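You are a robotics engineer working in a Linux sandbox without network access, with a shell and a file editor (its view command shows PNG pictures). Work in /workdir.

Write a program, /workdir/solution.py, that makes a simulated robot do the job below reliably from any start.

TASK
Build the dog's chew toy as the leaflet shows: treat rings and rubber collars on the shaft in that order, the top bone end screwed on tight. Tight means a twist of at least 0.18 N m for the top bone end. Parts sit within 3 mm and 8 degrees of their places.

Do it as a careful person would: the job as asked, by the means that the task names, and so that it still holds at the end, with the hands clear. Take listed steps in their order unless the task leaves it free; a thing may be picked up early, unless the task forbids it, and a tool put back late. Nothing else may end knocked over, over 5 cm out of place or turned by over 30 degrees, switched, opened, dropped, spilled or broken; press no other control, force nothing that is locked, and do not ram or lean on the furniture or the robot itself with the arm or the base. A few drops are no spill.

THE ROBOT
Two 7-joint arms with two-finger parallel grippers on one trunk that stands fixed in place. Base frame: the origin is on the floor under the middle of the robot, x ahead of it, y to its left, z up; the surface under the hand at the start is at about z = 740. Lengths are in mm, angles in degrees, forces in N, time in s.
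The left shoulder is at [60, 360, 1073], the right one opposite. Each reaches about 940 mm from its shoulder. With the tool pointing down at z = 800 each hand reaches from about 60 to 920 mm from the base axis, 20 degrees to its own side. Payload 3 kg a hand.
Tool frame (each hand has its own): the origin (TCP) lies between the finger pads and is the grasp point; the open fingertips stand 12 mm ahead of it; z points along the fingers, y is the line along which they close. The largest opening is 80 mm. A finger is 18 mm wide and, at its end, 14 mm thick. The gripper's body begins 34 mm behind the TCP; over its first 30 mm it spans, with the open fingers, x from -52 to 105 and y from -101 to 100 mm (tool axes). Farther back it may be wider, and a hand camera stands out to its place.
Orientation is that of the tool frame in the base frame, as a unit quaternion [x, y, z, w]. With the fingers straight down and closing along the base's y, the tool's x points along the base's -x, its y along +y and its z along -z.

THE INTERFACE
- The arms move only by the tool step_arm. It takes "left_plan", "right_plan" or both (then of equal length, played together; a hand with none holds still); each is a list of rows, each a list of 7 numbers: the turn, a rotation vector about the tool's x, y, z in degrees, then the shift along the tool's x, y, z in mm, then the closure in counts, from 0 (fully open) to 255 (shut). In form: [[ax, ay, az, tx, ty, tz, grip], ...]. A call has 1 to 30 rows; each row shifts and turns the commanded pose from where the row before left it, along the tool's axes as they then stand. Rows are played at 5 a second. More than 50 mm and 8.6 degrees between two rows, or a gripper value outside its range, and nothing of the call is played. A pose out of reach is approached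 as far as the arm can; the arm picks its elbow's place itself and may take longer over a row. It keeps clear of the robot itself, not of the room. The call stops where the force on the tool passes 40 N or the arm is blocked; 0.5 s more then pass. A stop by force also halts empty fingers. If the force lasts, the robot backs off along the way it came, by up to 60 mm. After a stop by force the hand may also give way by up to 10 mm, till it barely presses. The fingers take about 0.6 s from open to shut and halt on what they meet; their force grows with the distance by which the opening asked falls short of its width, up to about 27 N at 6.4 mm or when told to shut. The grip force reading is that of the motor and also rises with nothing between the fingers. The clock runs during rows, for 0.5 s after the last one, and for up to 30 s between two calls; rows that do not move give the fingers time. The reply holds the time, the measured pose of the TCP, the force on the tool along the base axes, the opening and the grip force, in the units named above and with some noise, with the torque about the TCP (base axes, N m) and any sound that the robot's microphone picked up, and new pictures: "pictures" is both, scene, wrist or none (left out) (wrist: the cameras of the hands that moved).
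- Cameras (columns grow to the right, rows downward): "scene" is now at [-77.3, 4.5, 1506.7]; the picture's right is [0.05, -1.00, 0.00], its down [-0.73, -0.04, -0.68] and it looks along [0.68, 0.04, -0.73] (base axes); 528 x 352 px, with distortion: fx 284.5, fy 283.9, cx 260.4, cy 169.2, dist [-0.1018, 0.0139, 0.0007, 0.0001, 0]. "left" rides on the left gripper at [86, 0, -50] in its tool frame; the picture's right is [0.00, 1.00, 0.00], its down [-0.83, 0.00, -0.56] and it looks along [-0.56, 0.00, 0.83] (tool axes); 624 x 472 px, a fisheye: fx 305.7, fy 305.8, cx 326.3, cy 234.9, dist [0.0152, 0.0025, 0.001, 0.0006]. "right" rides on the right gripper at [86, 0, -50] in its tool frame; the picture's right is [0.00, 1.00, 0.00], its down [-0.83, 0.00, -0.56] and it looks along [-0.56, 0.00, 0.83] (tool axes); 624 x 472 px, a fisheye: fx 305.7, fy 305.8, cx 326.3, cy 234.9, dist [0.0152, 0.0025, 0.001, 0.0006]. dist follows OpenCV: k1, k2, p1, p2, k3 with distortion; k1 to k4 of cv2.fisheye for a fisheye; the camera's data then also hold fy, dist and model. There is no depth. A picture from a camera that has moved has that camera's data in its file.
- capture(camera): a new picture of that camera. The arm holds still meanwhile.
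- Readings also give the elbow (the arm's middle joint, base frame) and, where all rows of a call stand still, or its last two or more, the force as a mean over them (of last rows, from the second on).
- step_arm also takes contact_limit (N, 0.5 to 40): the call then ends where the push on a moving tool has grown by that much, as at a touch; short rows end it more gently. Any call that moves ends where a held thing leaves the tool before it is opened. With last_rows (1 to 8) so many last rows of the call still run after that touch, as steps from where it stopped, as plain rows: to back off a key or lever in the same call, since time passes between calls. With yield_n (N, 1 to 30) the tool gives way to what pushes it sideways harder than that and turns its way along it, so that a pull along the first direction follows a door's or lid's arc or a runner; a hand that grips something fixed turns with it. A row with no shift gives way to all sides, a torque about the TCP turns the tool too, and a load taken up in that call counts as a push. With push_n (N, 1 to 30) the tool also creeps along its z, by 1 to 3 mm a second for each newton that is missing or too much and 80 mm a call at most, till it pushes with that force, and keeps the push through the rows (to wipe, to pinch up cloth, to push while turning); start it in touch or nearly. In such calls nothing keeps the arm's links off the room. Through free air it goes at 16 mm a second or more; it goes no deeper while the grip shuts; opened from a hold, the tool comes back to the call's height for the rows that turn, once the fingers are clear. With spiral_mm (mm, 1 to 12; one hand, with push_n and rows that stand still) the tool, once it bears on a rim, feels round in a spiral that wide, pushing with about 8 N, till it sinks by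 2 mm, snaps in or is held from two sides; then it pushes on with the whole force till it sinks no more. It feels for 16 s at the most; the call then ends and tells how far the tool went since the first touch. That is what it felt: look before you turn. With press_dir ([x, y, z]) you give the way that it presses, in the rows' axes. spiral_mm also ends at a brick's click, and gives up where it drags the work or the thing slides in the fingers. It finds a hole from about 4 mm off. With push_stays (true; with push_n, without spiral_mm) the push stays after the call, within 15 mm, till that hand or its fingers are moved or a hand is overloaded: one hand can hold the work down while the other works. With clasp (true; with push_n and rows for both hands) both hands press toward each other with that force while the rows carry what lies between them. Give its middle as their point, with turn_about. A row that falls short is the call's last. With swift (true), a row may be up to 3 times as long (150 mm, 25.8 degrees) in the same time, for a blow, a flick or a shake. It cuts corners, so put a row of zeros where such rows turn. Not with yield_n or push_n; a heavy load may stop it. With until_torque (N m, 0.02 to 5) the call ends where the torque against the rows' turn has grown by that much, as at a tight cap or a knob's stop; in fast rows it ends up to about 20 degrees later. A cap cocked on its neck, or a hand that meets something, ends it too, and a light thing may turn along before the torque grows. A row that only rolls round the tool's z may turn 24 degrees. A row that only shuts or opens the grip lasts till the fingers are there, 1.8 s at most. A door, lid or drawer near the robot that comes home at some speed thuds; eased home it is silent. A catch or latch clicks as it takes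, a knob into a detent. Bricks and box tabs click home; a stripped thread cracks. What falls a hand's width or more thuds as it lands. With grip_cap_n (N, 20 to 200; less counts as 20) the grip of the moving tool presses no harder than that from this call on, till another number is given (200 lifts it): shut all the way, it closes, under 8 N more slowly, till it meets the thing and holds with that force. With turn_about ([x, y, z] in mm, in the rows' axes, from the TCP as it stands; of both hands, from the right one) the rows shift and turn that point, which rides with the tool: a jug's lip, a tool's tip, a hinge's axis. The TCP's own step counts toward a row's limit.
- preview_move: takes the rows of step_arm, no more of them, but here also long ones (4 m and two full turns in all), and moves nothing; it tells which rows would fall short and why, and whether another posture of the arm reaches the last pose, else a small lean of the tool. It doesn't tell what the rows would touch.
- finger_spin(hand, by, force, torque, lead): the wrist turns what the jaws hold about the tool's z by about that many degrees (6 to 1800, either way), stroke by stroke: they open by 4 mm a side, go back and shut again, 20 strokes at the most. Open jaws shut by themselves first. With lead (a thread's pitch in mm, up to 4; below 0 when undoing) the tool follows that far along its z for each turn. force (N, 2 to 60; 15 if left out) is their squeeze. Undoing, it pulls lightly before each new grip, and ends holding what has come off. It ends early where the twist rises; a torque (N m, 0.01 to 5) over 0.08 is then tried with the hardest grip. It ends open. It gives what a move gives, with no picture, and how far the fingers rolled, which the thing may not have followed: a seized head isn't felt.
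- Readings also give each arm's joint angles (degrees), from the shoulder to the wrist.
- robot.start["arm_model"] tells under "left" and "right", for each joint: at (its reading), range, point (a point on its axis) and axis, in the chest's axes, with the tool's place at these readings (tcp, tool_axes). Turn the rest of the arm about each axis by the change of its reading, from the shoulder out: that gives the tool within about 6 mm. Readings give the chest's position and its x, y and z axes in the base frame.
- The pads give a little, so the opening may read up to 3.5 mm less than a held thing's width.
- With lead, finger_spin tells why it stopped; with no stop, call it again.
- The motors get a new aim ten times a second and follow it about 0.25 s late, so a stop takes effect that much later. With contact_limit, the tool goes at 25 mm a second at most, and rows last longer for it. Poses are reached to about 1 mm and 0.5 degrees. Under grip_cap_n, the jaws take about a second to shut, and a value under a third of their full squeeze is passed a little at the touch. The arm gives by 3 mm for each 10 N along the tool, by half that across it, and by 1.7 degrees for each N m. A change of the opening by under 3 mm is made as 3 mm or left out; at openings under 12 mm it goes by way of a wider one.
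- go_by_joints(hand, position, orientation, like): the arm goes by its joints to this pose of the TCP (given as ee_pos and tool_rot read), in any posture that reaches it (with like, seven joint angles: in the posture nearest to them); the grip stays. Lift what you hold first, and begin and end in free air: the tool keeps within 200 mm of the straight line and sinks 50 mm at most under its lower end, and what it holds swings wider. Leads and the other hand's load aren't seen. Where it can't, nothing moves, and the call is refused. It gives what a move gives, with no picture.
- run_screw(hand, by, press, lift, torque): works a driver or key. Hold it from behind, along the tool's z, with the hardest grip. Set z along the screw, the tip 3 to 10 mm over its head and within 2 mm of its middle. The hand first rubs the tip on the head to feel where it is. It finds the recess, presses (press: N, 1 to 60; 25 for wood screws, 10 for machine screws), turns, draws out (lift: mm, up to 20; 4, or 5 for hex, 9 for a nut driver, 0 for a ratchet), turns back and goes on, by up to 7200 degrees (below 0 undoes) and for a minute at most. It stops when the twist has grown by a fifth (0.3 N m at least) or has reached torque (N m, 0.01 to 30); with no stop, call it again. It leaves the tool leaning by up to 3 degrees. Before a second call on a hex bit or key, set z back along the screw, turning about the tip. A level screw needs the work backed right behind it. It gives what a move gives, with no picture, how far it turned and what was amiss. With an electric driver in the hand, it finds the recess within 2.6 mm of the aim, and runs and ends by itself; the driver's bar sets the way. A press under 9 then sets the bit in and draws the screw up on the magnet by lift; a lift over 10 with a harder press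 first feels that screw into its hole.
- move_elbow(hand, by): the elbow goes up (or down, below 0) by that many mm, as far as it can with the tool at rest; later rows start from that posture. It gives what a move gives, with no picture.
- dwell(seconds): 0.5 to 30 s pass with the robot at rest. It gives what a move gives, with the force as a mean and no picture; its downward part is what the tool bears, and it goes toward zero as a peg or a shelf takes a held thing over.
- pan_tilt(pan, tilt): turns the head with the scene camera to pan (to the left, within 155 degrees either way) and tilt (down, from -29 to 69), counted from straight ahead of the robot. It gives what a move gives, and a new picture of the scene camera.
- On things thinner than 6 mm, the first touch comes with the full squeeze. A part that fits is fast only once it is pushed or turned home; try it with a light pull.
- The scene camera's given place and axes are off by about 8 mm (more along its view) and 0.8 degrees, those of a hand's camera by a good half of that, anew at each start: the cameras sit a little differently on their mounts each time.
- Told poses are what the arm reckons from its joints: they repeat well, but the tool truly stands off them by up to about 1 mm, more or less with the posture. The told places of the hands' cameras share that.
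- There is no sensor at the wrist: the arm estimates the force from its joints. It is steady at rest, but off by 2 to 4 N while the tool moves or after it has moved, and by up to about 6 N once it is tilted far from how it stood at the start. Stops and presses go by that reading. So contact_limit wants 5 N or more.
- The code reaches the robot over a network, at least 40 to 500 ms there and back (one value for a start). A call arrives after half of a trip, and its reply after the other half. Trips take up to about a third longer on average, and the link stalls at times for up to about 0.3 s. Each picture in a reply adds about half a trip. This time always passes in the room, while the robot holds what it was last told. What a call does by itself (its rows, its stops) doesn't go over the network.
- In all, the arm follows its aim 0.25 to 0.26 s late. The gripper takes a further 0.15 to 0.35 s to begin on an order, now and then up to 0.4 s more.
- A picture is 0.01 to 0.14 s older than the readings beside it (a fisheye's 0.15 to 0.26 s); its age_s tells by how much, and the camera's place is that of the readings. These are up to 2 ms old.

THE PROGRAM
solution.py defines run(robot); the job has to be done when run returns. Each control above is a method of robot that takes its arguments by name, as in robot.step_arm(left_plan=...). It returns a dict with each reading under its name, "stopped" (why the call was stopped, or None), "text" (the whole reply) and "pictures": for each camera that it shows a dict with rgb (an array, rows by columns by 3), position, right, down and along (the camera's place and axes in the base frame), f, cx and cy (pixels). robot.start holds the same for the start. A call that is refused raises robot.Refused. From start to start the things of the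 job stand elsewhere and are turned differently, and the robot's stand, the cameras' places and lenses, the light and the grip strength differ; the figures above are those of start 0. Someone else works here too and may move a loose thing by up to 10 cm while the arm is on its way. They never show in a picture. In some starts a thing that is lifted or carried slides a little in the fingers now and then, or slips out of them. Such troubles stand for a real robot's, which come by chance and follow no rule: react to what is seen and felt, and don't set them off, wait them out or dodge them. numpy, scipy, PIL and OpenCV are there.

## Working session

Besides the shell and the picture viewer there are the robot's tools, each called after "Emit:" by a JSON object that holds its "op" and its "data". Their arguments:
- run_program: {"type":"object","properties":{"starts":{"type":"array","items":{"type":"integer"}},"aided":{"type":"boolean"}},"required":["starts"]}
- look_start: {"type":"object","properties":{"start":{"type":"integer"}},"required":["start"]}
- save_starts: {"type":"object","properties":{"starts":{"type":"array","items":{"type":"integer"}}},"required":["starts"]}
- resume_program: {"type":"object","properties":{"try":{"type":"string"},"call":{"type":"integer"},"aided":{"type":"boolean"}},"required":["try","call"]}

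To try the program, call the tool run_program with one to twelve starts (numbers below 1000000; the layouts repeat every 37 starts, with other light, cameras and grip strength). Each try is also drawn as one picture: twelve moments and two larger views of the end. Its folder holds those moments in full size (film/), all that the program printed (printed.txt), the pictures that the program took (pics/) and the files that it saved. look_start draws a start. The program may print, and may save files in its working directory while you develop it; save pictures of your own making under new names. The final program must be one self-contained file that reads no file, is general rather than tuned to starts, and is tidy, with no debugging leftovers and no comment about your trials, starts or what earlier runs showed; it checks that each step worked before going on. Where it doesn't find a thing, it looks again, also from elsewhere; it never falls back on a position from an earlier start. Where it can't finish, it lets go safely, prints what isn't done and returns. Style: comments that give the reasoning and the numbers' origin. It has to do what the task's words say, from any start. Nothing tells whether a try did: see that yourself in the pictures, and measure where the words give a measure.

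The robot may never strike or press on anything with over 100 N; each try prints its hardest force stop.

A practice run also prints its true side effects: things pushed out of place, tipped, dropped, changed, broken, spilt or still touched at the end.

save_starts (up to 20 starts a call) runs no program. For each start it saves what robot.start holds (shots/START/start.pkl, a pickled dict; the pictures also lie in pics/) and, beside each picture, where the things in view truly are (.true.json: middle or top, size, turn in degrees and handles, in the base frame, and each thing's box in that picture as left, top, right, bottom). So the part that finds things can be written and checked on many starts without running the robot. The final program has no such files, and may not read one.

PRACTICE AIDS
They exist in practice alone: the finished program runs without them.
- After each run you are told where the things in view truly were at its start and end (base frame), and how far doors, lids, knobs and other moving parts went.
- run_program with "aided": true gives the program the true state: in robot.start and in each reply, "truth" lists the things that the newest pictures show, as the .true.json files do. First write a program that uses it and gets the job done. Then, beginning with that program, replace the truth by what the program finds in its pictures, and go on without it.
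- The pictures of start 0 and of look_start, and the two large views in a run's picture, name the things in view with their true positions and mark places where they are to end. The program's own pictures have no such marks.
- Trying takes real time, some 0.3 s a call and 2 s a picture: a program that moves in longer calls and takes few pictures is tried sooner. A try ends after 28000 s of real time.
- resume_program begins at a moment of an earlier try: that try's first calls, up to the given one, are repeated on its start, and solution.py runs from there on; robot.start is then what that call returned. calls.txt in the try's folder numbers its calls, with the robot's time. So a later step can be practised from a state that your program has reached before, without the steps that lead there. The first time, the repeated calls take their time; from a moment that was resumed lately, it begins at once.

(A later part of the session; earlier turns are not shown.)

```bash
cd /workdir; R="runs/041_* runs/042_* runs/043_*"; n=0; for d in $R; do cmp -s $d/solution.py solution.py && n=$((n+1)); done; echo "same file: $n"; P=$(for d in $R; do echo $d/printed.txt; done)
echo "slips: $(cat $P | grep -c 'no longer between') in $(grep -l 'no longer between' $P | wc -l) tries"
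echo "not where it was: $(cat $P | grep -c 'not where it was') in $(grep -l 'not where it was' $P | wc -l) tries"
echo "retightened: $(grep -c 'past snug' $P | grep -vc ':1$')"
echo "done: $(cat $P | grep -c '^done')"
cat $P | grep -o 'under [0-9.]*' | sort | sed -n '1p;$p'
cat $P | grep -v 'is on the shaft\|no longer between\|not where it was\|past snug\|^done' | sort | uniq -c
```

```text
same file: 36
slips: 16 in 8 tries
not where it was: 10 in 10 tries
retightened: 2
done: 36
under 0.59
under 0.79
```

View /workdir/runs/043_start568/film.png

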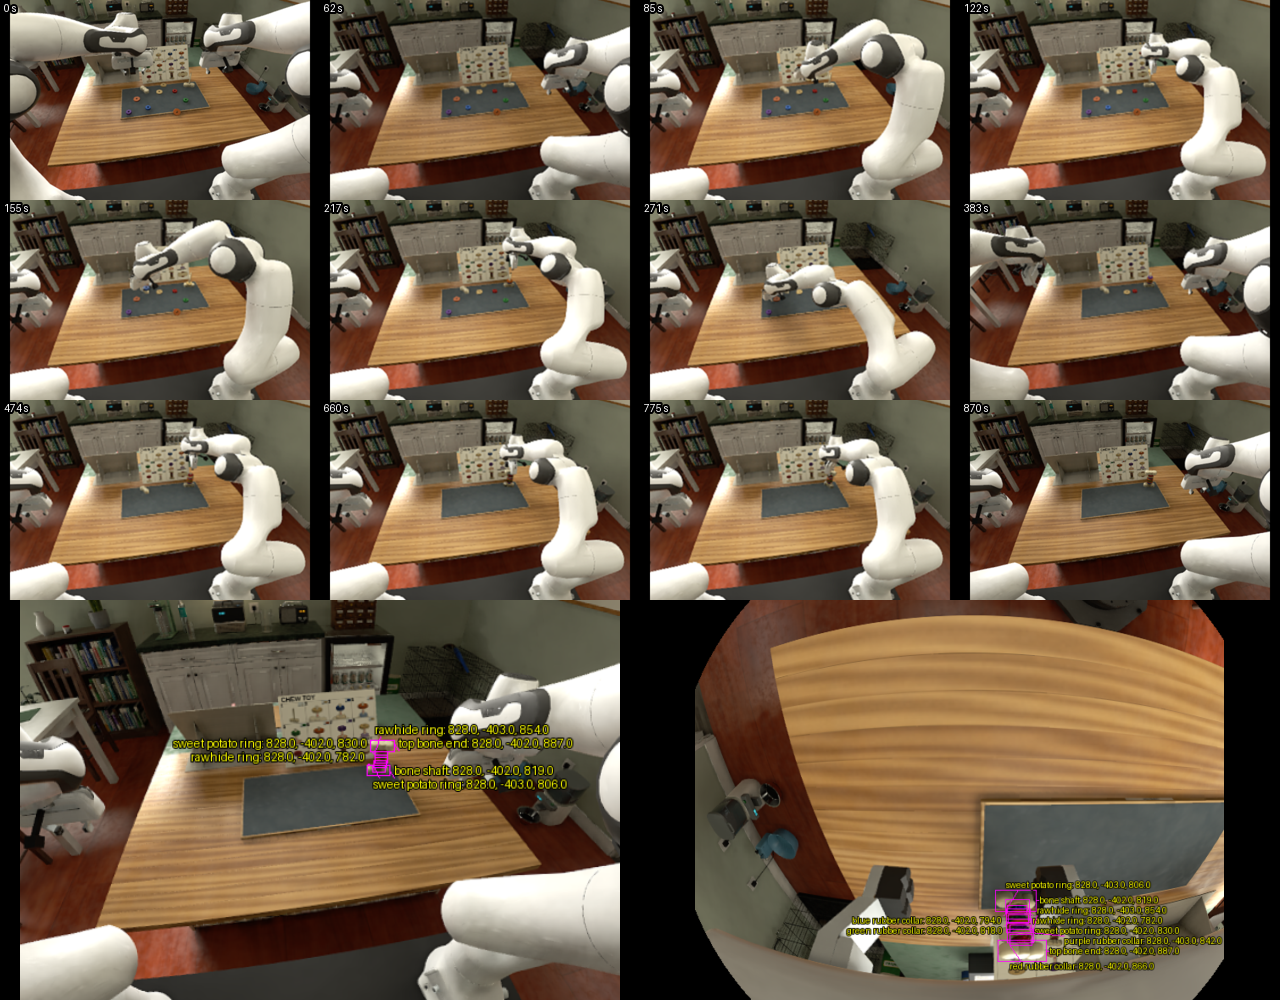

